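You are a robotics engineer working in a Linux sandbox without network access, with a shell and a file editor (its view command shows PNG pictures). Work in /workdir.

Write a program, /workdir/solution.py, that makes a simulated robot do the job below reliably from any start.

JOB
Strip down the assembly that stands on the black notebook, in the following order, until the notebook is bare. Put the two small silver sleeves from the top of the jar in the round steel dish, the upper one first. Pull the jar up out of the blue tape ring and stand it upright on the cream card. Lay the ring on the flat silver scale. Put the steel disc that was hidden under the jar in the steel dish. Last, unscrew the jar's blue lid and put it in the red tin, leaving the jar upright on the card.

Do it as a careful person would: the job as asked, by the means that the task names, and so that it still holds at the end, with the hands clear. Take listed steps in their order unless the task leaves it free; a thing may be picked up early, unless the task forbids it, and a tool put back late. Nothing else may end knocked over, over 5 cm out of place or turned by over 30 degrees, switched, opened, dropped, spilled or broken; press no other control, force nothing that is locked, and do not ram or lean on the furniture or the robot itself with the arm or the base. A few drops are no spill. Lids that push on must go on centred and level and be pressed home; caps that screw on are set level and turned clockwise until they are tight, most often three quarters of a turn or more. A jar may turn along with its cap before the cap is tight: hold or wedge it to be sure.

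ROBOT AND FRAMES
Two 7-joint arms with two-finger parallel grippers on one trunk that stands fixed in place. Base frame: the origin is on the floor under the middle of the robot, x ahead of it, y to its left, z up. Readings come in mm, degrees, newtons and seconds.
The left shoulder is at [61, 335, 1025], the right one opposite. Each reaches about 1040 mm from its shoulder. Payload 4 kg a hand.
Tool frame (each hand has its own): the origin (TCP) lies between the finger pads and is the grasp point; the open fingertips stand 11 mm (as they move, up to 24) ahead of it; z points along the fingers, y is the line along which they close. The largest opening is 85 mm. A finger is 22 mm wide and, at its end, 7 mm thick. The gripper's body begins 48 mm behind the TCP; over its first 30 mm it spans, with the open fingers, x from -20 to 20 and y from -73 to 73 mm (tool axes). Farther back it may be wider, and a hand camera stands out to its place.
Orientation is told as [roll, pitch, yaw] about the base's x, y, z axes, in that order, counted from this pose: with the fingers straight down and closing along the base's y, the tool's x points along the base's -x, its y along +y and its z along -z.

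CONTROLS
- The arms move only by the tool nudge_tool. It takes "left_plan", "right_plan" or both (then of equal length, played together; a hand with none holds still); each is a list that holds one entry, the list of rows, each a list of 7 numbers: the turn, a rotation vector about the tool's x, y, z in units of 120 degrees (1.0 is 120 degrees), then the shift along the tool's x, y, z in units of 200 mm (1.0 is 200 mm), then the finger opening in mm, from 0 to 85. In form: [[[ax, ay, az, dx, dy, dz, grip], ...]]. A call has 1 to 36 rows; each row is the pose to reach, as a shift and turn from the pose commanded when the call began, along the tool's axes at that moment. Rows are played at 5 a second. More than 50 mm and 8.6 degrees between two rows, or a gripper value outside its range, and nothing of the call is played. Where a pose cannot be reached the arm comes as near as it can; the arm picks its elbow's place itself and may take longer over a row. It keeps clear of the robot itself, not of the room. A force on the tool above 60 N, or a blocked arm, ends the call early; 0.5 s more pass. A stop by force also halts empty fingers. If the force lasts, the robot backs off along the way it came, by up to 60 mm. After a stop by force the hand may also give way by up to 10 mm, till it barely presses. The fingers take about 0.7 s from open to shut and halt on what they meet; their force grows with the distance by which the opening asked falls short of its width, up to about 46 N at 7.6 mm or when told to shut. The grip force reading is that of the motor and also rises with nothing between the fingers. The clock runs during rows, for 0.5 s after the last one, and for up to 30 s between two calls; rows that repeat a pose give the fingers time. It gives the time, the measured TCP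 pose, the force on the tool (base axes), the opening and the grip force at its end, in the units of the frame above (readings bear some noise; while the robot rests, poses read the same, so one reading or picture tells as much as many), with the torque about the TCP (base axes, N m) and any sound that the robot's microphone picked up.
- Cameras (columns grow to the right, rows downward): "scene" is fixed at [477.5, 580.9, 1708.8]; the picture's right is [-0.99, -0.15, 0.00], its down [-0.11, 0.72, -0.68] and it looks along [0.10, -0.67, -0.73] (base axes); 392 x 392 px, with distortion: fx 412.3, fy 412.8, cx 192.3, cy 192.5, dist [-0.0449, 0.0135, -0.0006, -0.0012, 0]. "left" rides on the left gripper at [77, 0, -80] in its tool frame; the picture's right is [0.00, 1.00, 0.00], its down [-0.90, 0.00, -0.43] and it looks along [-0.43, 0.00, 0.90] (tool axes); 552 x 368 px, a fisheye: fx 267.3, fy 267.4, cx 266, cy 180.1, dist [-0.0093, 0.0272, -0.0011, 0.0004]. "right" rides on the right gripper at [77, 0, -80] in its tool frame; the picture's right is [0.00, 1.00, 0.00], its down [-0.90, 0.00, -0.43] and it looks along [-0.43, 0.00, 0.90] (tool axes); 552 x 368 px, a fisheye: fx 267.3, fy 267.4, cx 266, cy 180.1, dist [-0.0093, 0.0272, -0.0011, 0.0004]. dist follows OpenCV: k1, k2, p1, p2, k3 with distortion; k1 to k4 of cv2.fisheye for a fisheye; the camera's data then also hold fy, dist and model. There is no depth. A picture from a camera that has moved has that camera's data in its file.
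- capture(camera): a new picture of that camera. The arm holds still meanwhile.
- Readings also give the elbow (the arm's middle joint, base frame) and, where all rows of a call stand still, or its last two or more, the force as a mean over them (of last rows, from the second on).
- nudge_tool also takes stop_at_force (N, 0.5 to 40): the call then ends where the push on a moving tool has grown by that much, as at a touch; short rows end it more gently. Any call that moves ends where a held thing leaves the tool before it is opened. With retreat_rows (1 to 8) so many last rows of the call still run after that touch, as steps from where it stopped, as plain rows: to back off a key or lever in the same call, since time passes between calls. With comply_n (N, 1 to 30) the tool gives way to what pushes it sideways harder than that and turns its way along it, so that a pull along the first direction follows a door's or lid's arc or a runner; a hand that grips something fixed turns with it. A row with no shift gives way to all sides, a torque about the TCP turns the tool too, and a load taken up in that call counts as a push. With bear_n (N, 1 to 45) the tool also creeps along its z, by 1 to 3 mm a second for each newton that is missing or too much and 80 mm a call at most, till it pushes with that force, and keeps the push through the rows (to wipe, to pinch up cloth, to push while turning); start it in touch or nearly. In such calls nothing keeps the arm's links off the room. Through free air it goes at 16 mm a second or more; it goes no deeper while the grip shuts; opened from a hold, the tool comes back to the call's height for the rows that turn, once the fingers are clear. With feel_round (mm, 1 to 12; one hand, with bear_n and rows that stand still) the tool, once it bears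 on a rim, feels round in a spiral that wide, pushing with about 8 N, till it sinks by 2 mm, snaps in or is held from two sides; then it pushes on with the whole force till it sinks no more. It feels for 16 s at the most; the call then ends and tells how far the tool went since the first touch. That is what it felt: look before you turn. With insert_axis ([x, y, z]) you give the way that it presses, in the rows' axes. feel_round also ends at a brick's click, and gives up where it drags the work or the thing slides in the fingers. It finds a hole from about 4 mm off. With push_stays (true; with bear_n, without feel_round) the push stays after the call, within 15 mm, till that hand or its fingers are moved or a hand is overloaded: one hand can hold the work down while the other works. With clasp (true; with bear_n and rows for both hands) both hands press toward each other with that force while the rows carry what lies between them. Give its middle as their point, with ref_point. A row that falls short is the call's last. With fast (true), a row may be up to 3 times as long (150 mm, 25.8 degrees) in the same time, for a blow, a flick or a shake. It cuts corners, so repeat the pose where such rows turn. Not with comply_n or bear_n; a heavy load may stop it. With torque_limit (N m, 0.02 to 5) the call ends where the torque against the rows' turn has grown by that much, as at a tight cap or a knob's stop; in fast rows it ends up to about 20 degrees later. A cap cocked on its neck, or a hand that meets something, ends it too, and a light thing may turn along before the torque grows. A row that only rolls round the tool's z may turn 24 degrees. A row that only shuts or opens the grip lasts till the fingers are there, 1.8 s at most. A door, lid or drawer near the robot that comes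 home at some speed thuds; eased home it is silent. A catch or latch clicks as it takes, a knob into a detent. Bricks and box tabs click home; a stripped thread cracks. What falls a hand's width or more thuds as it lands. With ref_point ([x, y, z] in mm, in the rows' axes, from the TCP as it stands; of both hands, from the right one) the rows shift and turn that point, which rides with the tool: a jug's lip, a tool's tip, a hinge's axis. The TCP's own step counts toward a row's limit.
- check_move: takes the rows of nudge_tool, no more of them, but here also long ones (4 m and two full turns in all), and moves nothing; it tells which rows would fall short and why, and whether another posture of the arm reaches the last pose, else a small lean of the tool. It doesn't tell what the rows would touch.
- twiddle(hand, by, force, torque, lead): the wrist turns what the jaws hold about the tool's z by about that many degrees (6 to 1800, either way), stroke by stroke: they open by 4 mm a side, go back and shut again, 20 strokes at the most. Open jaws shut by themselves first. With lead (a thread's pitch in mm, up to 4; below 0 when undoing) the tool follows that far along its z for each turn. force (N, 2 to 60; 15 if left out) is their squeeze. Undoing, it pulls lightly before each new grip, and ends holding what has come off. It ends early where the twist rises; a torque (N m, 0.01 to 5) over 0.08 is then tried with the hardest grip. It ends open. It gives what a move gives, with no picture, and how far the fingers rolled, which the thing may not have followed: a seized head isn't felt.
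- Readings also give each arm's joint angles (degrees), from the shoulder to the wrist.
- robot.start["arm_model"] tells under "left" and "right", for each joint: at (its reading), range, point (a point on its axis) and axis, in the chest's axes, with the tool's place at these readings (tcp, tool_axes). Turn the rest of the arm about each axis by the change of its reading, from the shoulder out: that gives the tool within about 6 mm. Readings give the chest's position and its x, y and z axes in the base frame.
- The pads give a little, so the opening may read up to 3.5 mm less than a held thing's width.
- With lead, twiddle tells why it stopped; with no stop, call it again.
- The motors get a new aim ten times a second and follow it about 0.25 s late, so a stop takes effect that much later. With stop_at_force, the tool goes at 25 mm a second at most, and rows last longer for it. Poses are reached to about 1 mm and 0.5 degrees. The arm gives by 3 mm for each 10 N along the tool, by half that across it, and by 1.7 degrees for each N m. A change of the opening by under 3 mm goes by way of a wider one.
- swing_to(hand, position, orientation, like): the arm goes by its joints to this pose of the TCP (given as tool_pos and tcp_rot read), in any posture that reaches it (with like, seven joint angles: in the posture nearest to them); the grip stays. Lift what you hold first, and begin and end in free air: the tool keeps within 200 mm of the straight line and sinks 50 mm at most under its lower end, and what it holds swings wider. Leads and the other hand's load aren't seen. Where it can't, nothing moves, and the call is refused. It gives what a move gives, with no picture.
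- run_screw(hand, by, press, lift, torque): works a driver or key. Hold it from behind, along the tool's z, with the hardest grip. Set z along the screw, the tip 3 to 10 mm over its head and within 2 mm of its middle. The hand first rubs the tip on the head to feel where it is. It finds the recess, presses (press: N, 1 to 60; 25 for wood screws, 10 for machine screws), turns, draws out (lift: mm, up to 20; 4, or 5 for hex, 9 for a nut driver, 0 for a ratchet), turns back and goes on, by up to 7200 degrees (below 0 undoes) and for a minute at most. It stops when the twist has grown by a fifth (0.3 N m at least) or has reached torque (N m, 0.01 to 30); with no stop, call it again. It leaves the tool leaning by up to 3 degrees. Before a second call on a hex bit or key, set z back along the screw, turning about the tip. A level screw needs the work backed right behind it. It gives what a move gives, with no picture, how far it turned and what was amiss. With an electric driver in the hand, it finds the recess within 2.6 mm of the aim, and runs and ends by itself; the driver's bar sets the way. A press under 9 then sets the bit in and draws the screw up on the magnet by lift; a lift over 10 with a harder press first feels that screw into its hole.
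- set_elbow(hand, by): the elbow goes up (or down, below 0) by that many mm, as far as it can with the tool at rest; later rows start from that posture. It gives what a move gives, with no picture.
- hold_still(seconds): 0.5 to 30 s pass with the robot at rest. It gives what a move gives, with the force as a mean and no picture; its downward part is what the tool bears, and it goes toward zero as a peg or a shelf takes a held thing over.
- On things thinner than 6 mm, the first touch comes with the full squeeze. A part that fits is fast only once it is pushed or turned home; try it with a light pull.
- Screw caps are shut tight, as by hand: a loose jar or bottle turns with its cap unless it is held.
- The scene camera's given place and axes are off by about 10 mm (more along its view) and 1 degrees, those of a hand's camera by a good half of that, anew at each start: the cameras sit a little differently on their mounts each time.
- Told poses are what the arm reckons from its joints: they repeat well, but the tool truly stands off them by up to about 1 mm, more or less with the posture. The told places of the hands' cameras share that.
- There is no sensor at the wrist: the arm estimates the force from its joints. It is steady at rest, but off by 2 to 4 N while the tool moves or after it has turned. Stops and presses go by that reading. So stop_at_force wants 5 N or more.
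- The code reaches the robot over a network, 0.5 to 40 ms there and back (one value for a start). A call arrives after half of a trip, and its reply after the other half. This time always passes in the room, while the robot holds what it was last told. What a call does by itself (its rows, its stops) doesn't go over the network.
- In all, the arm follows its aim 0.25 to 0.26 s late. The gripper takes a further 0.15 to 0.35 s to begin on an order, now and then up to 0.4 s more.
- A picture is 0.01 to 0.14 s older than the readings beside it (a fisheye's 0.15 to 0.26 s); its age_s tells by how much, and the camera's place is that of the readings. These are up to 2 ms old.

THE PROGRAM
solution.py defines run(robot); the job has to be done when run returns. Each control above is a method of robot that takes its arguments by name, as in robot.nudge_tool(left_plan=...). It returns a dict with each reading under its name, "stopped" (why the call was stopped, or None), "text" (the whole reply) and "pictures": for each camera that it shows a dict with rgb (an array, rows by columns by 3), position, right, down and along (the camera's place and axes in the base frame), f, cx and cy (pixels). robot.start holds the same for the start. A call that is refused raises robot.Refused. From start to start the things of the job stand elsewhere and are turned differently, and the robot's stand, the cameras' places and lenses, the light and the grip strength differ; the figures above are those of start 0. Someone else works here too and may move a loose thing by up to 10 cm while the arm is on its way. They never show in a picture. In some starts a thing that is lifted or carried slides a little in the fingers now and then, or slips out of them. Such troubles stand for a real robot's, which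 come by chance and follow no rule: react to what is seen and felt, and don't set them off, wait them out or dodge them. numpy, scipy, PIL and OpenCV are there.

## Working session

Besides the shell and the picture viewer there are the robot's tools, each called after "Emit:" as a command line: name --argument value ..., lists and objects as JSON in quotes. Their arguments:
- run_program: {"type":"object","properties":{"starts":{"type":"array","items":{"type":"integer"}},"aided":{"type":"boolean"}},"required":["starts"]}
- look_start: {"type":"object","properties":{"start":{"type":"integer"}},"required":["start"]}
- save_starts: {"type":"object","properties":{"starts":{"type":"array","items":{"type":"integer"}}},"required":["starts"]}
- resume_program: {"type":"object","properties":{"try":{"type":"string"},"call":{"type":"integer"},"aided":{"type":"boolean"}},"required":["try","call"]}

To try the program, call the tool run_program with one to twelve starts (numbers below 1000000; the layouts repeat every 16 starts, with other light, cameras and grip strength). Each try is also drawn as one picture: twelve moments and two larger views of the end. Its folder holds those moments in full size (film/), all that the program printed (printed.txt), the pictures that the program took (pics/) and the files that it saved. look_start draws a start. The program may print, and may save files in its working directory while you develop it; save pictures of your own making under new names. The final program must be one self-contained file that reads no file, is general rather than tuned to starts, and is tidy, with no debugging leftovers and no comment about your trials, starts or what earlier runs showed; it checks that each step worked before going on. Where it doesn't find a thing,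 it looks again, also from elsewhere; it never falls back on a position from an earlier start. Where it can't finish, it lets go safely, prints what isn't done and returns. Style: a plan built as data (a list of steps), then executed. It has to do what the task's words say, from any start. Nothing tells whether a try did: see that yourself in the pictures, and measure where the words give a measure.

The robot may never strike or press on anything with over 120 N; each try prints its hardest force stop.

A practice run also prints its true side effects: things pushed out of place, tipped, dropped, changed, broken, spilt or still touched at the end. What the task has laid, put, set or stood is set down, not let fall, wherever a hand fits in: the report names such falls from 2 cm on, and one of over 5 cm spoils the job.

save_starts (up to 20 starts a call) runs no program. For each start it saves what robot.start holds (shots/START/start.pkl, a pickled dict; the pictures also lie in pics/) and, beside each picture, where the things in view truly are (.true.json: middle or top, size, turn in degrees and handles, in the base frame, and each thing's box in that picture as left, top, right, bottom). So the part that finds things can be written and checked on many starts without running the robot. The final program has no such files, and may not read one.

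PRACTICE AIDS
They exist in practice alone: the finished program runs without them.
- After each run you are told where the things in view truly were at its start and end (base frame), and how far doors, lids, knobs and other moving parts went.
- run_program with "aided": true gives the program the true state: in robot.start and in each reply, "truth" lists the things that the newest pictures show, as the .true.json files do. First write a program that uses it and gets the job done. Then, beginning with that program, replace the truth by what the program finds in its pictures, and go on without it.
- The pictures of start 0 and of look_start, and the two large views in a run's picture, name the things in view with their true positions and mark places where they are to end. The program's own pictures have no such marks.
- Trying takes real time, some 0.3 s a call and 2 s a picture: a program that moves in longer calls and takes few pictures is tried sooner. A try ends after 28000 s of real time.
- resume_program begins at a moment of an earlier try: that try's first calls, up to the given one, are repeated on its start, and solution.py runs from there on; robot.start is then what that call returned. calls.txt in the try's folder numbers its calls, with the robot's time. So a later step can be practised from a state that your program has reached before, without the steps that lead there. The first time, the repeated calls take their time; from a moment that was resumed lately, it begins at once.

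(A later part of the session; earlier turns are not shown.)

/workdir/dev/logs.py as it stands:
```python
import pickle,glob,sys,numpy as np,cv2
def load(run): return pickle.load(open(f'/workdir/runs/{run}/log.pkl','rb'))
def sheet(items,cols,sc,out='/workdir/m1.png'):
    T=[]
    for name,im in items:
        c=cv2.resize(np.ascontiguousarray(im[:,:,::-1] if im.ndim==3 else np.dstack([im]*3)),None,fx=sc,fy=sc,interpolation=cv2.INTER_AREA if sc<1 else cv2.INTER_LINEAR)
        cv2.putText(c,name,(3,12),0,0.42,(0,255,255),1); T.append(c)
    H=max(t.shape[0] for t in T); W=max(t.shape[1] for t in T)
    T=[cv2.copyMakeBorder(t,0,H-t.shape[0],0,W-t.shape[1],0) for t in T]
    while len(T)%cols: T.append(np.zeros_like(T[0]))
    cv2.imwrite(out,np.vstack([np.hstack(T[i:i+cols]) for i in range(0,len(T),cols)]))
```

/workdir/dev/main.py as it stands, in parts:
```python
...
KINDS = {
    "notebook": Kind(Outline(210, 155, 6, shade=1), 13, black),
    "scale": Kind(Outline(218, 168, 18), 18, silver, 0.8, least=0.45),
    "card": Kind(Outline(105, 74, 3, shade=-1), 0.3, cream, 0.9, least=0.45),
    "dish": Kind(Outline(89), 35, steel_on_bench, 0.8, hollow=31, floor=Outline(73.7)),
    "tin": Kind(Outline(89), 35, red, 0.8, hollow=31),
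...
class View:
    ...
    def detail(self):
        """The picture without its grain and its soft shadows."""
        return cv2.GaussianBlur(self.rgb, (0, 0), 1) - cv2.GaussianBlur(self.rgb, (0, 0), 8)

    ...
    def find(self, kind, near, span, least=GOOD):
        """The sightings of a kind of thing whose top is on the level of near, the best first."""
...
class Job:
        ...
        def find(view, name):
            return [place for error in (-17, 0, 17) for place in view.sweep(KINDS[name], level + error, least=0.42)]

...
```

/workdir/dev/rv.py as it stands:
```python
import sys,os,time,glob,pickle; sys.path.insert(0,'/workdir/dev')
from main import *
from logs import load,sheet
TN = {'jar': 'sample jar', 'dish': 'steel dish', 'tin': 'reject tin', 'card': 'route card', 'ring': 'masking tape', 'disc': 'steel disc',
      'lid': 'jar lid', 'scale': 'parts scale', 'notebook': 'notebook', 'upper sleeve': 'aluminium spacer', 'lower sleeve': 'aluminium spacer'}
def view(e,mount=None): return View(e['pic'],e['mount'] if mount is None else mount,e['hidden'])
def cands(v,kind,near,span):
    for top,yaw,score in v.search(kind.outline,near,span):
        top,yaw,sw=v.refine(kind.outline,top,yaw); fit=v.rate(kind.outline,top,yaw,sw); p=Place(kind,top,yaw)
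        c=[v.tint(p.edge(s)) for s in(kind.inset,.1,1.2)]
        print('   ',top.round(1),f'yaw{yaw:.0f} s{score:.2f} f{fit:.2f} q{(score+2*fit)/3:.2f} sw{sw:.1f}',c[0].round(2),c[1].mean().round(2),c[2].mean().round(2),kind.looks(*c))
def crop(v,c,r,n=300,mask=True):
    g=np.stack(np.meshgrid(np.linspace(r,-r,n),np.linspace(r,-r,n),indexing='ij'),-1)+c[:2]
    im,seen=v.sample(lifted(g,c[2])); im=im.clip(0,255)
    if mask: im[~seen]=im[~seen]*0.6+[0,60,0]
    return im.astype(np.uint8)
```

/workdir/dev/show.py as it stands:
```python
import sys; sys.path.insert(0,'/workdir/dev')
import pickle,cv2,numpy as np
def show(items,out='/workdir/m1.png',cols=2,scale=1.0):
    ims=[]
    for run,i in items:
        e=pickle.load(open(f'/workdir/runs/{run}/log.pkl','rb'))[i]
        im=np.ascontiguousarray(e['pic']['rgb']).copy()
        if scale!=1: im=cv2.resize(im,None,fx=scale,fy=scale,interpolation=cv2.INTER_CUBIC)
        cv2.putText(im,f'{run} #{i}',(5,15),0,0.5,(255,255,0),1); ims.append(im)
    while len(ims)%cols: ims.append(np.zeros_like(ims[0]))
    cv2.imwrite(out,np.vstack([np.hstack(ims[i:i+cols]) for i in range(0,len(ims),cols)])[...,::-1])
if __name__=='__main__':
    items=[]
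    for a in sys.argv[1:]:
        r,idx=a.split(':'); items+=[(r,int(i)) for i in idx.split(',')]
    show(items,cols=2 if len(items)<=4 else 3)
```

```bash
cd /workdir && grep -A9 "DRAG " runs/026_start149/trace.txt | cut -c1-170; for s in 151 153; do echo == $s; grep -E "DROP|UNPROP|TROUBLE|SEEK|STEP|SIGHT.*(disc|sleeve)|LOWER" runs/026_start$s/trace.txt | awk '$1>110' | cut -c1-210 | head -48; done
```

```text
 161.4 DRAG upper sleeve [740. 490. 922.]
 165.1 #83 l n4 [740.2 490.  983.4] h0 t24 o0 -> [739.8, 489.7, 983.7] F[0.1, -0.1, 0.4] w0.0 q[-2, 42, 30, 66, -34, 57, 35] 
 170.1 #84 l n29 [740.2 490.  926.4] h0 t24 o0 -> [740.8, 489.7, 947.6] F[-0.2, -0.2, 1.7] w0.0 q[-1, 44, 30, 70, -37, 52, 38] touch stopped in row 22 (left hand): the fo
 172.8 #85 l n11 [714.8 474.7 947.6] h0 t24 o0 -> [720.2, 474.2, 936.4] F[1.3, -2.1, 0.8] w0.0 q[1, 41, 29, 77, -37, 47, 40] SHORT None
 173.9 #86 l n3 [720.2 474.2 971.4] h0 t24 o0 -> [720.4, 474.8, 970.0] F[1.0, -0.4, -0.9] w0.0 q[1, 40, 31, 73, -34, 52, 36] 
 173.9 DRAGGED to [714. 475. 922.]
 173.9 TROUBLE Trouble('dragged')
 175.6 #87 l n6 [ 720.2  474.2 1031.4] h0 t24 o0 -> [721.1, 475.0, 1030.3] F[0.4, -0.9, -2.3] w0.0 q[1, 37, 32, 66, -32, 61, 32] 
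 177.1 #88 l n5 [680.5 467.7 981.5] h12 t25 o85 -> [681.0, 468.3, 980.9] F[1.1, -0.2, 1.5] w85.3 q[9, 34, 37, 83, -31, 46, 24] 
 178.1 SIGHT 23 upper sleeve [725.  494.5 922. ] q0.62 moved22.3 err[-0.   0.5 -4. ] LYING
--
 362.0 DRAG disc [670. 175. 925.]
 363.9 #204 l n4 [668.  175.8 986.3] h-14 t30 o0 -> [668.3, 176.4, 986.3] F[-1.9, 0.7, -1.1] w0.0 q[27, 28, 20, 90, -19, 34, 16] 
 368.7 #205 l n24 [668.  175.8 939.3] h-14 t30 o0 -> [668.9, 175.7, 951.0] F[0.8, -0.1, 2.4] w0.0 q[26, 30, 17, 94, -20, 28, 17] touch stopped in row 21 (left hand): the 
 371.4 #206 l n11 [658.6 203.9 951. ] h-14 t30 o0 -> [665.7, 200.3, 950.9] F[2.4, -3.8, 10.3] w0.0 q[21, 29, 14, 96, -22, 26, 22] SHORT None
 372.5 #207 l n3 [665.7 200.3 985.9] h-14 t30 o0 -> [663.9, 202.7, 977.2] F[-0.2, -0.1, 0.0] w0.0 q[23, 27, 18, 92, -19, 34, 18] SHORT None
 372.5 TROUBLE Trouble('the left hand did not get through (out of reach)')
 374.1 #208 l n5 [ 663.9  202.7 1037.2] h-14 t30 o0 -> [663.7, 202.1, 1037.1] F[0.4, -1.0, -0.8] w0.0 q[24, 24, 20, 87, -16, 42, 15] 
 375.6 #209 l n5 [637.  183.8 984.5] h-14 t25 o85 -> [636.5, 184.1, 983.6] F[1.2, -0.9, 1.3] w84.8 q[27, 26, 19, 91, -15, 40, 12] 
 376.6 SIGHT 41 disc [664.7 203.9 925. ] q0.87 moved29.2 err[-0.3 -0.1  0. ] 
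 377.9 #212 l n3 [631.  211.1 984.5] h-12 t25 o85 -> [630.8, 211.3, 984.7] F[2.4, 0.1, 1.2] w84.8 q[25, 25, 20, 94, -15, 39, 13] 
--
 523.5 DRAG lid [628. -49. 915.]
 526.8 #294 r n5 [632.8 -48.4 976. ] h12 t14 o0 -> [633.2, -48.2, 975.5] F[1.8, 0.0, 0.2] w0.0 q[30, 38, 5, 67, 1, 61, -16] 
 532.3 #295 r n25 [632.8 -48.4 926. ] h12 t14 o0 -> [633.0, -48.1, 928.8] F[-1.5, 0.0, 3.6] w0.0 q[31, 40, 5, 72, 1, 54, -16] 
 535.2 #296 r n12 [627.6 -18.9 926. ] h12 t14 o0 -> [630.6, -21.9, 928.3] F[0.2, -4.5, 8.3] w0.0 q[33, 42, 5, 70, 2, 55, -19] 
 536.3 #297 r n3 [627.6 -18.9 961. ] h12 t14 o0 -> [628.1, -18.6, 956.3] F[-1.0, -0.6, -2.5] w0.0 q[33, 40, 5, 66, 1, 60, -19] 
 536.3 DRAGGED to [623. -20. 915.]
 536.3 TROUBLE Trouble('dragged')
 537.8 #298 r n5 [ 627.6  -18.9 1021. ] h12 t14 o0 -> [627.6, -18.7, 1017.5] F[-0.6, 1.1, -2.7] w0.0 q[33, 38, 5, 58, 1, 70, -18] 
 539.3 #299 r n5 [ 593.   -36.7 1019.6] h29 t25 o85 -> [593.1, -36.2, 1016.5] F[-0.3, 2.4, -0.7] w85.3 q[28, 26, -2, 84, 1, 45, 0] 
 540.3 SIGHT 52 lid [625.4 -21.1 915. ] q0.93 moved2.7 err[ 0.4 -0.1  0. ] 
== 151
 112.5 STEP put the upper sleeve in the dish
 121.7 SIGHT 20 upper sleeve [ 650.4  149.3 1056. ] q0.98 moved0.4 err[-0.6 -0.7  0. ] 
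 128.6 DROP upper sleeve 5 [ 652.  239. 1058.]
 132.4 TROUBLE Trouble('the upper sleeve slipped out of the fingers')
 136.8 SEEK 21 upper sleeve 14.3s [([760, 289, 920], 0.47, False), ([760, 288, 922], 0.45, True), ([764, 291, 922], 0.41, True)] true [([760.0, 291.0, 911.0], 90), ([651.0, 150.0, 1026.0], 0)]
 154.6 SIGHT 22 upper sleeve [759.5 289.4 922. ] q0.55 moved0.0 err[-0.5 -1.6 -3. ] LYING
 167.0 TROUBLE Trouble('dragged')
 172.5 SIGHT 23 upper sleeve [759.5 289.4 922. ] q0.46 moved30.1 err[ 0.5  0.4 -1. ] LYING
 175.8 SIGHT 24 upper sleeve [758.8 289.4 922. ] q0.57 moved0.7 err[-0.2  0.4 -1. ] LYING
 194.9 LOWER 0.4
 201.1 SIGHT 26 upper sleeve [698.7 388.4 926. ] q0.55 moved3.5 err[-1.3 -1.6 -1. ] LYING
 201.1 STEP slide the upper sleeve aside
 211.0 SIGHT 27 upper sleeve [721.9 391.9 926. ] q0.60 moved21.4 err[-2.1 -1.1 -4. ] LYING
 211.0 STEP put the lower sleeve in the dish
 216.2 SIGHT 28 lower sleeve [ 650.3  149.5 1036. ] q0.98 moved0.2 err[-0.7 -0.5  0. ] 
 236.8 LOWER 10.3
 244.9 SIGHT 30 upper sleeve [731.7 393.6 926. ] q0.57 moved5.5 err[ 3.7 -0.4 -4. ] LYING
 244.9 SIGHT 30 lower sleeve [698.3 390.5 924. ] q0.94 moved3.3 err[-0.7 -0.5  0. ] 
 244.9 STEP slide the lower sleeve aside
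 244.9 STEP stand the jar on the card
 277.5 LOWER 3.4
 284.3 STEP lay the ring on the scale
 309.7 LOWER 6.6
 316.1 STEP put the disc in the dish
 323.2 SIGHT 37 disc [650.  149.3 925. ] q0.97 moved0.7 err[-1.  -0.7  0. ] 
 335.3 TROUBLE Trouble('the left hand did not get through (out of reach)')
 339.5 SIGHT 38 disc [655.6 177.7 925. ] q0.96 moved29.0 err[-1.4 -0.3  0. ] 
 341.8 SIGHT 39 disc [655.9 177.8 925. ] q0.98 moved0.3 err[-1.1 -0.2  0. ] 
 348.8 DROP disc 12 [682. 419. 989.]
 354.7 TROUBLE Trouble('the disc slipped out of the fingers')
 360.3 SEEK 40 disc 2.7s [([693, 403, 916], 0.61, False), ([693, 403, 916], 0.61, False)] true [([688.0, 405.0, 936.0], 15)]
 366.3 SIGHT 41 disc NONE 
 369.0 SIGHT 42 disc NONE 
 371.7 SIGHT 43 disc NONE 
 375.0 SIGHT 44 disc NONE 
 378.1 SEEK 45 disc 2.8s [([696, 415, 916], 0.49, False)] true [([688.0, 405.0, 936.0], 15)]
 384.5 SIGHT 46 disc NONE 
 387.3 SIGHT 47 disc NONE 
 390.0 SIGHT 48 disc NONE 
 393.3 SIGHT 49 disc NONE 
 396.8 SEEK 50 disc 2.6s [([657, -189, 930], 0.45, False)] true [([688.0, 405.0, 936.0], 15)]
 403.8 SIGHT 51 disc NONE 
 406.6 SIGHT 52 disc NONE 
 409.3 SIGHT 53 disc NONE 
 412.6 SIGHT 54 disc NONE 
 412.6 TROUBLE Trouble('cannot find the disc')
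 420.6 SEEK 55 disc 2.9s [([692, 403, 916], 0.6, False), ([692, 403, 916], 0.6, False), ([693, 403, 916], 0.54, False)] true [([688.0, 405.0, 936.0], 15)]
 426.6 SIGHT 56 disc NONE 
== 153
 118.1 SIGHT 20 upper sleeve [ 708.3   48.9 1056. ] q0.96 moved0.3 err[-0.7 -1.1  0. ] 
 124.9 DROP upper sleeve 6 [ 637.  131. 1022.]
 129.1 TROUBLE Trouble('the upper sleeve slipped out of the fingers')
 133.1 SEEK 21 upper sleeve 11.8s [([644, 157, 922], 0.54, True), ([639, 158, 922], 0.4, True)] true [([645.0, 157.0, 911.0], 90), ([709.0, 50.0, 1026.0], 0)]
 148.3 SIGHT 22 upper sleeve [645.  155.8 922. ] q0.58 moved1.0 err[-0.  -1.2 -1. ] LYING
 163.1 TROUBLE Trouble('dragged')
 168.5 SIGHT 23 upper sleeve NONE 
 172.1 SIGHT 24 upper sleeve NONE 
 175.2 SIGHT 25 upper sleeve NONE 
 179.3 SIGHT 26 upper sleeve NONE 
 182.9 SEEK 27 upper sleeve 10.8s [([608, 164, 922], 0.65, True), ([616, 165, 922], 0.45, True), ([602, 162, 922], 0.44, True)] true [([608.0, 164.0, 911.0], 90), ([709.0, 50.0, 1026.0], 0)]
 196.9 SIGHT 28 upper sleeve NONE 
 200.6 SIGHT 29 upper sleeve NONE 
 203.8 SIGHT 30 upper sleeve NONE 
 208.1 SIGHT 31 upper sleeve NONE 
 212.5 SEEK 32 upper sleeve 10.6s [([680, 209, 922], 0.52, True), ([685, 207, 922], 0.49, True), ([676, 212, 922], 0.44, True)] true [([680.0, 209.0, 911.0], 90), ([709.0, 50.0, 1026.0], 0)]
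 226.2 SIGHT 33 upper sleeve [679.7 208.7 922. ] q0.63 moved1.0 err[-0.3 -0.3 -4. ] LYING
 245.1 LOWER -0.3
 251.3 SIGHT 35 upper sleeve [591.3 224.7 926. ] q0.66 moved3.6 err[-0.7 -1.3 -4. ] LYING
 251.3 STEP slide the upper sleeve aside
 262.2 SIGHT 36 upper sleeve [613.5 221.8 926. ] q0.60 moved19.3 err[-1.5 -0.2 -3. ] LYING
 262.2 STEP put the lower sleeve in the dish
 267.5 SIGHT 37 lower sleeve [ 708.1   49.  1036. ] q0.96 moved0.2 err[-0.9 -1.   0. ] 
 289.4 LOWER 13.3
 296.3 LOWER -0.4
 305.5 SIGHT 39 upper sleeve [627.1 219.7 926. ] q0.59 moved5.1 err[ 3.1 -0.3 -4. ] LYING
 305.5 SIGHT 39 lower sleeve [591.6 222.8 924. ] q0.91 moved5.5 err[-0.4 -1.2  0. ] 
 305.5 STEP slide the lower sleeve aside
 323.4 SIGHT 40 upper sleeve [617.6 217.5 926. ] q0.64 moved6.5 err[ 0.6 -0.5 -4. ] LYING
 323.4 SIGHT 40 lower sleeve [588.7 220.6 924. ] q0.91 moved0.1 err[-0.3 -1.4  0. ] 
 340.3 SIGHT 41 upper sleeve [614.7 216.5 926. ] q0.61 moved0.0 err[-0.3 -0.5 -4. ] LYING
 340.3 SIGHT 41 lower sleeve [585.9 219.6 924. ] q0.93 moved0.1 err[-1.1 -1.4  0. ] 
 356.0 SIGHT 42 upper sleeve [612.8 215.  926. ] q0.59 moved1.6 err[ 0.8  0.  -5. ] LYING
 356.0 SIGHT 42 lower sleeve [582.4 217.3 924. ] q0.91 moved0.1 err[-0.6 -0.7  0. ] 
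 356.0 STEP stand the jar on the card
 386.9 LOWER 0.0
 393.9 STEP lay the ring on the scale
 417.0 LOWER 0.7
 423.5 STEP put the disc in the dish
 430.9 SIGHT 49 disc [708.4  48.1 925. ] q0.97 moved1.7 err[-0.6 -0.9  0. ] 
 442.7 TROUBLE Trouble('the left hand did not get through (out of reach)')
 447.5 SIGHT 50 disc [730.9  64.9 925. ] q0.96 moved28.1 err[-1.1 -1.1  0. ] 
 449.8 SIGHT 51 disc [731.   64.9 925. ] q0.93 moved0.1 err[-1.  -1.1  0. ] 
 457.2 DROP disc 22 [595. 167. 989.]
 464.6 TROUBLE Trouble('the disc slipped out of the fingers')
 471.2 SEEK 52 disc 2.4s [([582, 229, 916], 0.47, False), ([592, 223, 916], 0.43, False), ([592, 228, 916], 0.42, False)] true [([591.0, 162.0, 922.0], 62)]
 477.1 SIGHT 53 disc NONE 
 479.9 SIGHT 54 disc NONE 
```

```bash
cd /workdir && awk '$1>188 && $1<246' runs/026_start151/trace.txt | cut -c1-150; awk '$1>245 && $1<263' runs/026_start153/trace.txt | cut -c1-150;  python3 dev/show.py 026_start151:26,27,30,41 026_start153:35,36,42,52,53
```

```text
 189.3 #101 l n3 [688.9 388.4 977.1] h5 t12 o0 -> [688.9, 388.7, 976.7] F[0.4, 2.7, 0.6] w20.0 q[11, 41, 34, 66, -25, 67, 16] 
 191.3 #102 l n7 [688.9 388.4 940. ] h5 t12 o0 -> [688.8, 388.6, 939.7] F[-2.3, -1.0, -1.8] w20.0 q[12, 42, 34, 70, -27, 62, 18] 
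 194.9 #104 l n19 [688.9 388.4 912. ] h5 t12 o0 -> [689.3, 388.6, 932.5] F[2.2, -0.1, 0.8] w20.0 q[12, 43, 34, 71, -27, 61, 18] touch stopped in row 9
 194.9 LOWER 0.4
 196.3 #105 l n2 [689.4 388.5 932.4] h5 t12 o28 -> [689.4, 388.6, 932.5] F[2.2, 0.0, 0.6] w27.5 q[12, 43, 34, 71, -27, 61, 18] 
 197.6 #106 l n4 [689.4 388.5 954.3] h5 t12 o28 -> [689.4, 388.9, 954.3] F[1.4, -0.2, 0.6] w27.5 q[12, 42, 34, 69, -26, 64, 17] 
 198.8 #107 l n3 [689.4 388.5 979.3] h5 t12 o28 -> [688.4, 388.5, 978.1] F[2.1, 0.4, -0.8] w27.5 q[11, 41, 34, 66, -25, 68, 16] 
 200.1 #108 l n4 [661.5 386.1 985.5] h5 t25 o85 -> [661.5, 386.0, 985.9] F[2.8, -0.8, -0.8] w85.1 q[21, 30, 42, 90, -34, 45, 28] 
 201.1 SIGHT 26 dish [695.3 389.  935. ] q0.64 moved0.5 err[-0.7 -1.   0. ] 
 201.1 SIGHT 26 upper sleeve [698.7 388.4 926. ] q0.55 moved3.5 err[-1.3 -1.6 -1. ] LYING
 201.1 STEP slide the upper sleeve aside
 205.0 #111 l n6 [721.1 399.9 979. ] h27 t10 o0 -> [721.0, 399.5, 978.6] F[1.6, 1.1, 1.0] w0.0 q[13, 50, 47, 51, -34, 80, -5] 
 207.0 #112 l n7 [721.1 399.9 944. ] h27 t10 o0 -> [721.9, 399.4, 956.2] F[0.4, -0.6, 1.4] w0.0 q[14, 51, 46, 55, -34, 75, -4] touch stopped in row 7 
 208.3 #113 l n4 [726.3 401.7 988.2] h27 t10 o0 -> [725.7, 401.9, 987.7] F[0.5, 0.7, -1.2] w0.0 q[11, 51, 46, 47, -33, 82, -6] 
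 210.0 #114 l n6 [664.4 385.5 985.5] h5 t25 o85 -> [663.7, 385.4, 986.1] F[0.4, -0.3, -0.4] w85.1 q[20, 31, 40, 89, -31, 46, 25] 
 211.0 SIGHT 27 dish [697.3 389.8 935. ] q0.76 moved2.1 err[-0.7 -1.2  0. ] 
 211.0 SIGHT 27 upper sleeve [721.9 391.9 926. ] q0.60 moved21.4 err[-2.1 -1.1 -4. ] LYING
 211.0 STEP put the lower sleeve in the dish
 215.2 #117 l n11 [ 617.5  159.6 1095.5] h-17 t25 o85 -> [617.7, 158.7, 1095.5] F[1.9, -0.5, -1.1] w85.1 q[43, 22, 40, 80, -21, 59, 16] 
 216.2 SIGHT 28 lower sleeve [ 650.3  149.5 1036. ] q0.98 moved0.2 err[-0.7 -0.5  0. ] 
 218.0 #120 l n4 [ 645.5  151.  1073.4] h-17 t12 o50 -> [646.2, 150.9, 1073.0] F[1.0, 0.2, -0.1] w49.9 q[33, 36, 35, 56, -22, 81, 13] 
 219.7 #121 l n6 [ 645.5  151.  1047.4] h-17 t12 o50 -> [646.3, 150.9, 1047.3] F[-0.6, -0.6, -0.3] w49.9 q[33, 36, 34, 61, -22, 77, 14] 
 221.4 #122 l n2 [ 645.5  151.  1047.4] h-17 t12 o0 -> [645.9, 151.4, 1047.4] F[0.3, -0.5, -1.3] w22.1 q[33, 36, 34, 61, -22, 77, 14] 
 222.5 #123 l n3 [ 645.5  151.  1063.4] h-17 t12 o0 -> [645.9, 150.9, 1063.9] F[-0.5, -1.3, 0.8] w22.1 q[33, 36, 34, 58, -22, 79, 13] 
 226.9 #124 l n18 [699.9 358.7 995.1] h95 t15 o0 -> [699.2, 359.4, 994.8] F[-0.4, 0.8, -0.7] w22.1 q[19, 57, 57, 36, -31, 97, -81] 
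 228.0 SIGHT 29 dish [697.5 390.7 935. ] q0.75 moved0.9 err[-0.5 -0.3  0. ] 
 229.9 #127 l n5 [699.2 386.  980.4] h110 t12 o0 -> [698.9, 386.0, 980.4] F[-0.5, -0.1, -0.1] w22.1 q[13, 60, 58, 33, -36, 101, -93] 
 231.8 #128 l n7 [699.2 386.  943.4] h110 t12 o0 -> [698.4, 386.7, 946.8] F[-0.6, 0.3, 4.0] w22.1 q[16, 60, 58, 40, -36, 95, -92] 
 234.3 #130 l n19 [699.2 386.  915.4] h110 t12 o0 -> [698.7, 386.2, 946.6] F[-0.9, 0.2, 0.1] w22.1 q[15, 61, 58, 38, -36, 96, -92] touch stopped in ro
 236.8 #132 l n21 [699.2 386.  915.4] h110 t12 o0 -> [698.7, 385.7, 945.8] F[1.0, -0.8, 0.1] w22.1 q[15, 61, 57, 37, -36, 97, -93] touch stopped in ro
 236.8 LOWER 10.3
 238.2 #133 l n2 [698.7 385.5 945.7] h110 t12 o28 -> [698.6, 385.6, 945.8] F[0.8, -1.9, 0.2] w28.5 q[15, 61, 58, 38, -35, 96, -92] 
 238.9 #134 l n1 [698.7 385.5 952.3] h110 t12 o28 -> [699.0, 385.6, 952.1] F[1.4, -1.9, -0.7] w28.5 q[15, 60, 57, 38, -36, 96, -92] 
 240.0 #135 l n3 [698.7 385.5 977.3] h110 t12 o28 -> [699.2, 386.1, 978.5] F[-0.3, 0.1, -0.5] w28.5 q[13, 60, 57, 33, -35, 101, -93] 
 243.9 #136 l n17 [663.2 387.7 983.5] h5 t25 o85 -> [662.8, 387.8, 983.3] F[-0.8, -0.9, 0.0] w85.1 q[14, 29, 31, 89, -25, 42, 20] 
 244.9 MOVED steel dish [698. 391. 918.] [702. 392. 918.]
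 244.9 SIGHT 30 dish [701.6 390.9 935. ] q0.75 moved4.1 err[-0.4 -1.1  0. ] 
 244.9 SIGHT 30 upper sleeve [731.7 393.6 926. ] q0.57 moved5.5 err[ 3.7 -0.4 -4. ] LYING
 244.9 SIGHT 30 lower sleeve [698.3 390.5 924. ] q0.94 moved3.3 err[-0.7 -0.5  0. ] 
 244.9 STEP slide the lower sleeve aside
 244.9 STEP stand the jar on the card
 245.1 #130 l n19 [581.2 226.2 912. ] h-12 t12 o0 -> [582.0, 225.8, 931.7] F[1.6, 0.4, -0.6] w20.0 q[34, 31, 36, 94, -25, 51, 22] touch stopped in row
 245.1 LOWER -0.3
 246.5 #131 l n2 [582.  225.9 931.7] h-12 t12 o28 -> [581.7, 226.4, 931.7] F[1.7, 0.6, -1.2] w27.6 q[34, 31, 36, 94, -25, 51, 22] 
 247.8 #132 l n4 [582.  225.9 954.3] h-12 t12 o28 -> [581.3, 226.1, 954.5] F[-0.9, 1.8, -1.4] w27.6 q[35, 29, 37, 92, -23, 54, 20] 
 248.9 #133 l n3 [582.  225.9 979.3] h-12 t12 o28 -> [581.5, 226.4, 979.0] F[1.2, 1.6, -1.8] w27.6 q[35, 28, 37, 89, -22, 58, 19] 
 250.3 #134 l n4 [554.2 231.8 985.5] h-12 t25 o85 -> [553.4, 231.9, 985.0] F[-0.8, 1.1, -0.7] w85.1 q[42, 16, 40, 109, -23, 35, 22] 
 251.3 SIGHT 35 dish [587.7 224.7 935. ] q0.82 moved0.3 err[-0.3 -1.3  0. ] 
 251.3 SIGHT 35 upper sleeve [591.3 224.7 926. ] q0.66 moved3.6 err[-0.7 -1.3 -4. ] LYING
 251.3 STEP slide the upper sleeve aside
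 256.1 #137 l n6 [615.8 230.6 979. ] h13 t10 o0 -> [615.3, 230.4, 978.5] F[1.3, 1.0, -0.9] w0.0 q[38, 36, 46, 79, -24, 66, -6] 
 258.0 #138 l n7 [615.8 230.6 944. ] h13 t10 o0 -> [616.5, 231.1, 957.2] F[-1.8, 0.5, 1.1] w0.0 q[39, 37, 46, 81, -26, 63, -4] touch stopped in row 7 
 259.3 #139 l n4 [621.4 232.3 989.2] h13 t10 o0 -> [620.6, 232.5, 988.9] F[0.1, 0.4, -0.5] w0.0 q[38, 36, 46, 77, -25, 68, -5] 
 261.2 #140 l n6 [557.6 231.8 985.5] h-12 t25 o85 -> [556.7, 230.7, 985.0] F[-1.2, 0.7, 0.0] w84.9 q[41, 17, 39, 108, -23, 36, 22] 
 262.2 MOVED steel dish [588. 226. 918.] [592. 227. 918.]
 262.2 SIGHT 36 dish [590.8 225.4 935. ] q0.81 moved3.2 err[-1.2 -1.6  0. ] 
 262.2 SIGHT 36 upper sleeve [613.5 221.8 926. ] q0.60 moved19.3 err[-1.5 -0.2 -3. ] LYING
 262.2 STEP put the lower sleeve in the dish
```

View /workdir/m1.png

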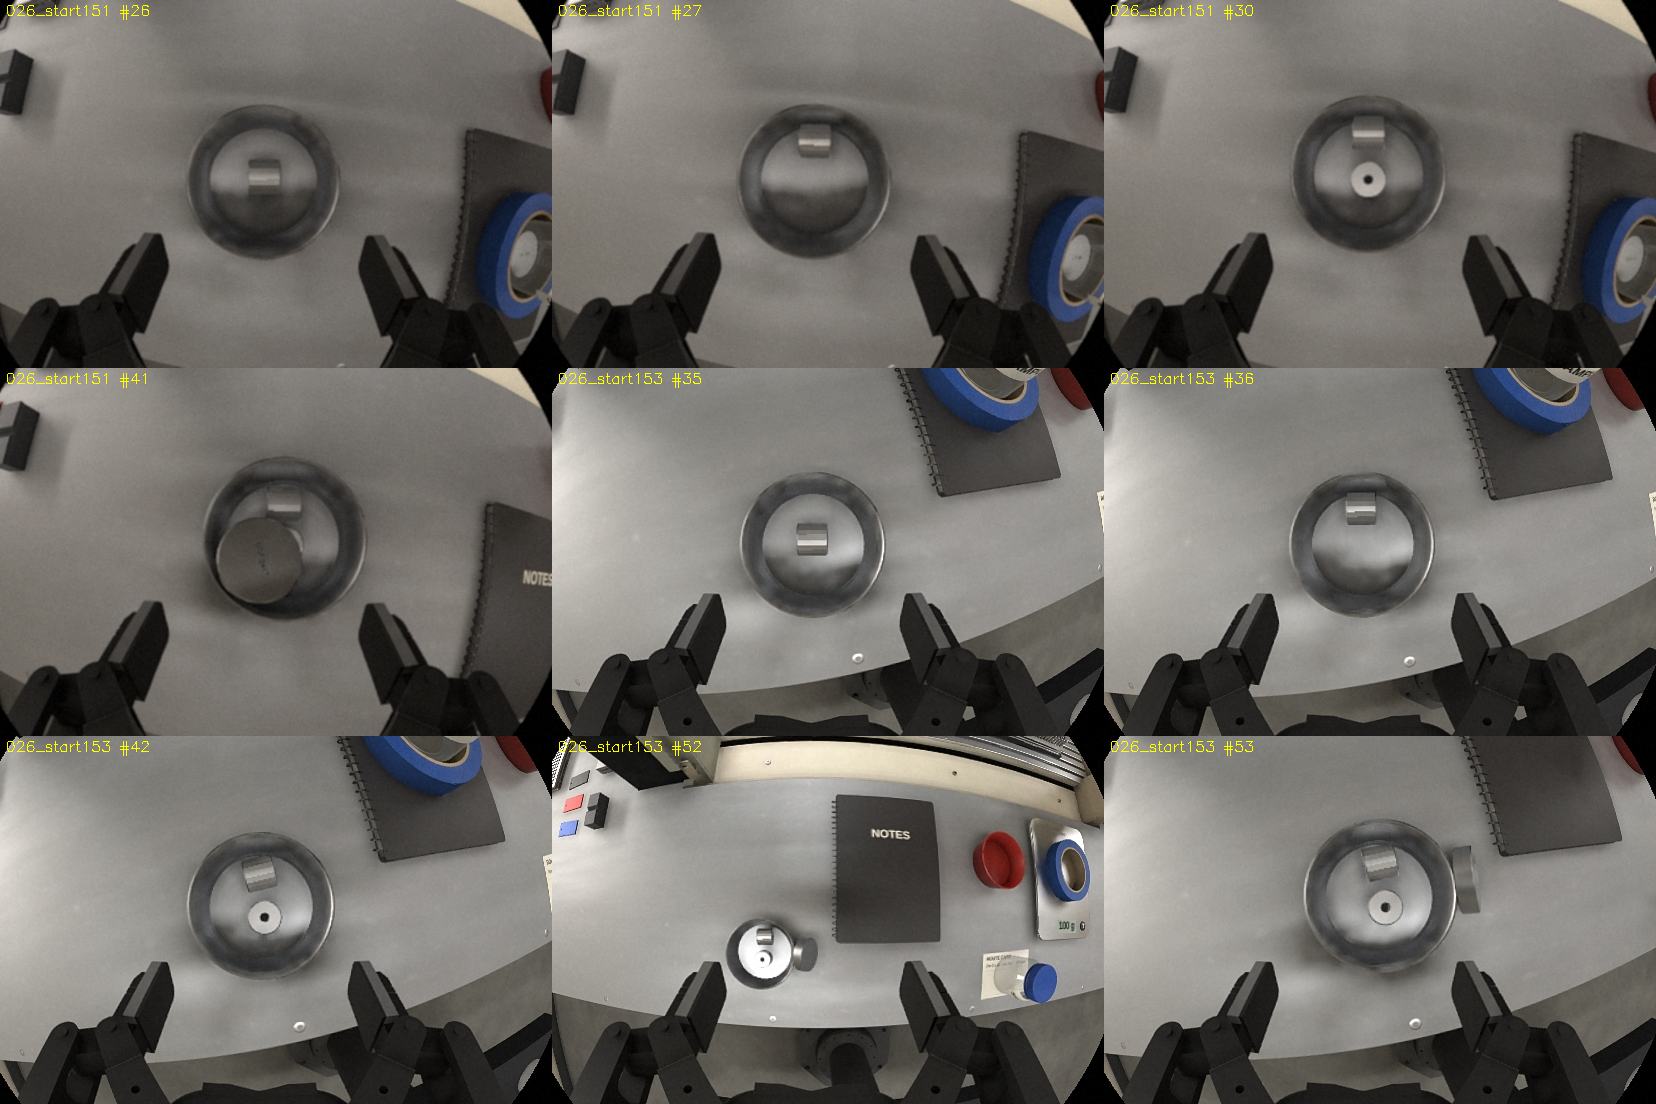

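```bash
cd /workdir && python3 - <<'E'
import sys; sys.path.insert(0,'dev')
from rv import *
L=pickle.load(open('runs/026_start151/log.pkl','rb'))
for i in (41,42,43,44):
    v=view(L[i])
    for z in (916,926,936,946):
        print(i,z,[(p.top.round().tolist(),round(p.quality,2)) for p in v.find(KINDS['disc'],np.array([693,403,z]),35,0.35)])
L=pickle.load(open('runs/026_start153/log.pkl','rb'))
ims=[]
for i,e in enumerate(L):
    if e.get('seek') and e['seek'][0]=='disc' and len(ims)<3:
        v=view(e); ref=view(L[e['seek'][1]])
        now,then,play=v.detail(),ref.detail(),np.ones((5,5),np.uint8)
        ex=np.maximum(now-cv2.dilate(then,play),cv2.erode(then,play)-now).mean(2).clip(0)
        m=cv2.blur(ex,(9,9))
        im=v.rgb.copy(); im[m>1.5,1]+=50; im[m>2.5,0]+=80
        ims.append(np.vstack([ref.rgb,im.clip(0,255)]))
cv2.imwrite('m1.png',np.hstack(ims)[...,::-1].astype(np.uint8))
E
```

```text
41 916 []
41 926 [([686.0, 405.0, 926.0], np.float64(0.58))]
41 936 [([688.0, 405.0, 936.0], np.float64(0.74))]
41 946 [([688.0, 406.0, 946.0], np.float64(0.61))]
42 916 []
42 926 [([687.0, 405.0, 926.0], np.float64(0.63))]
42 936 [([687.0, 404.0, 936.0], np.float64(0.7)), ([705.0, 384.0, 936.0], np.float64(0.37))]
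42 946 [([688.0, 404.0, 946.0], np.float64(0.66)), ([706.0, 386.0, 946.0], np.float64(0.37)), ([691.0, 401.0, 946.0], np.float64(0.37))]
43 916 [([690.0, 394.0, 916.0], np.float64(0.39)), ([703.0, 382.0, 916.0], np.float64(0.37))]
43 926 [([690.0, 399.0, 926.0], np.float64(0.41)), ([679.0, 401.0, 926.0], np.float64(0.36))]
43 936 [([686.0, 405.0, 936.0], np.float64(0.63)), ([692.0, 399.0, 936.0], np.float64(0.45))]
43 946 [([686.0, 409.0, 946.0], np.float64(0.62)), ([692.0, 403.0, 946.0], np.float64(0.51)), ([691.0, 412.0, 946.0], np.float64(0.45))]
44 916 [([686.0, 419.0, 916.0], np.float64(0.49)), ([696.0, 395.0, 916.0], np.float64(0.38))]
44 926 [([686.0, 413.0, 926.0], np.float64(0.52)), ([696.0, 392.0, 926.0], np.float64(0.36))]
44 936 [([688.0, 406.0, 936.0], np.float64(0.69)), ([686.0, 409.0, 936.0], np.float64(0.46)), ([704.0, 390.0, 936.0], np.float64(0.37))]
44 946 [([687.0, 402.0, 946.0], np.float64(0.6)), ([701.0, 386.0, 946.0], np.float64(0.4))]
```

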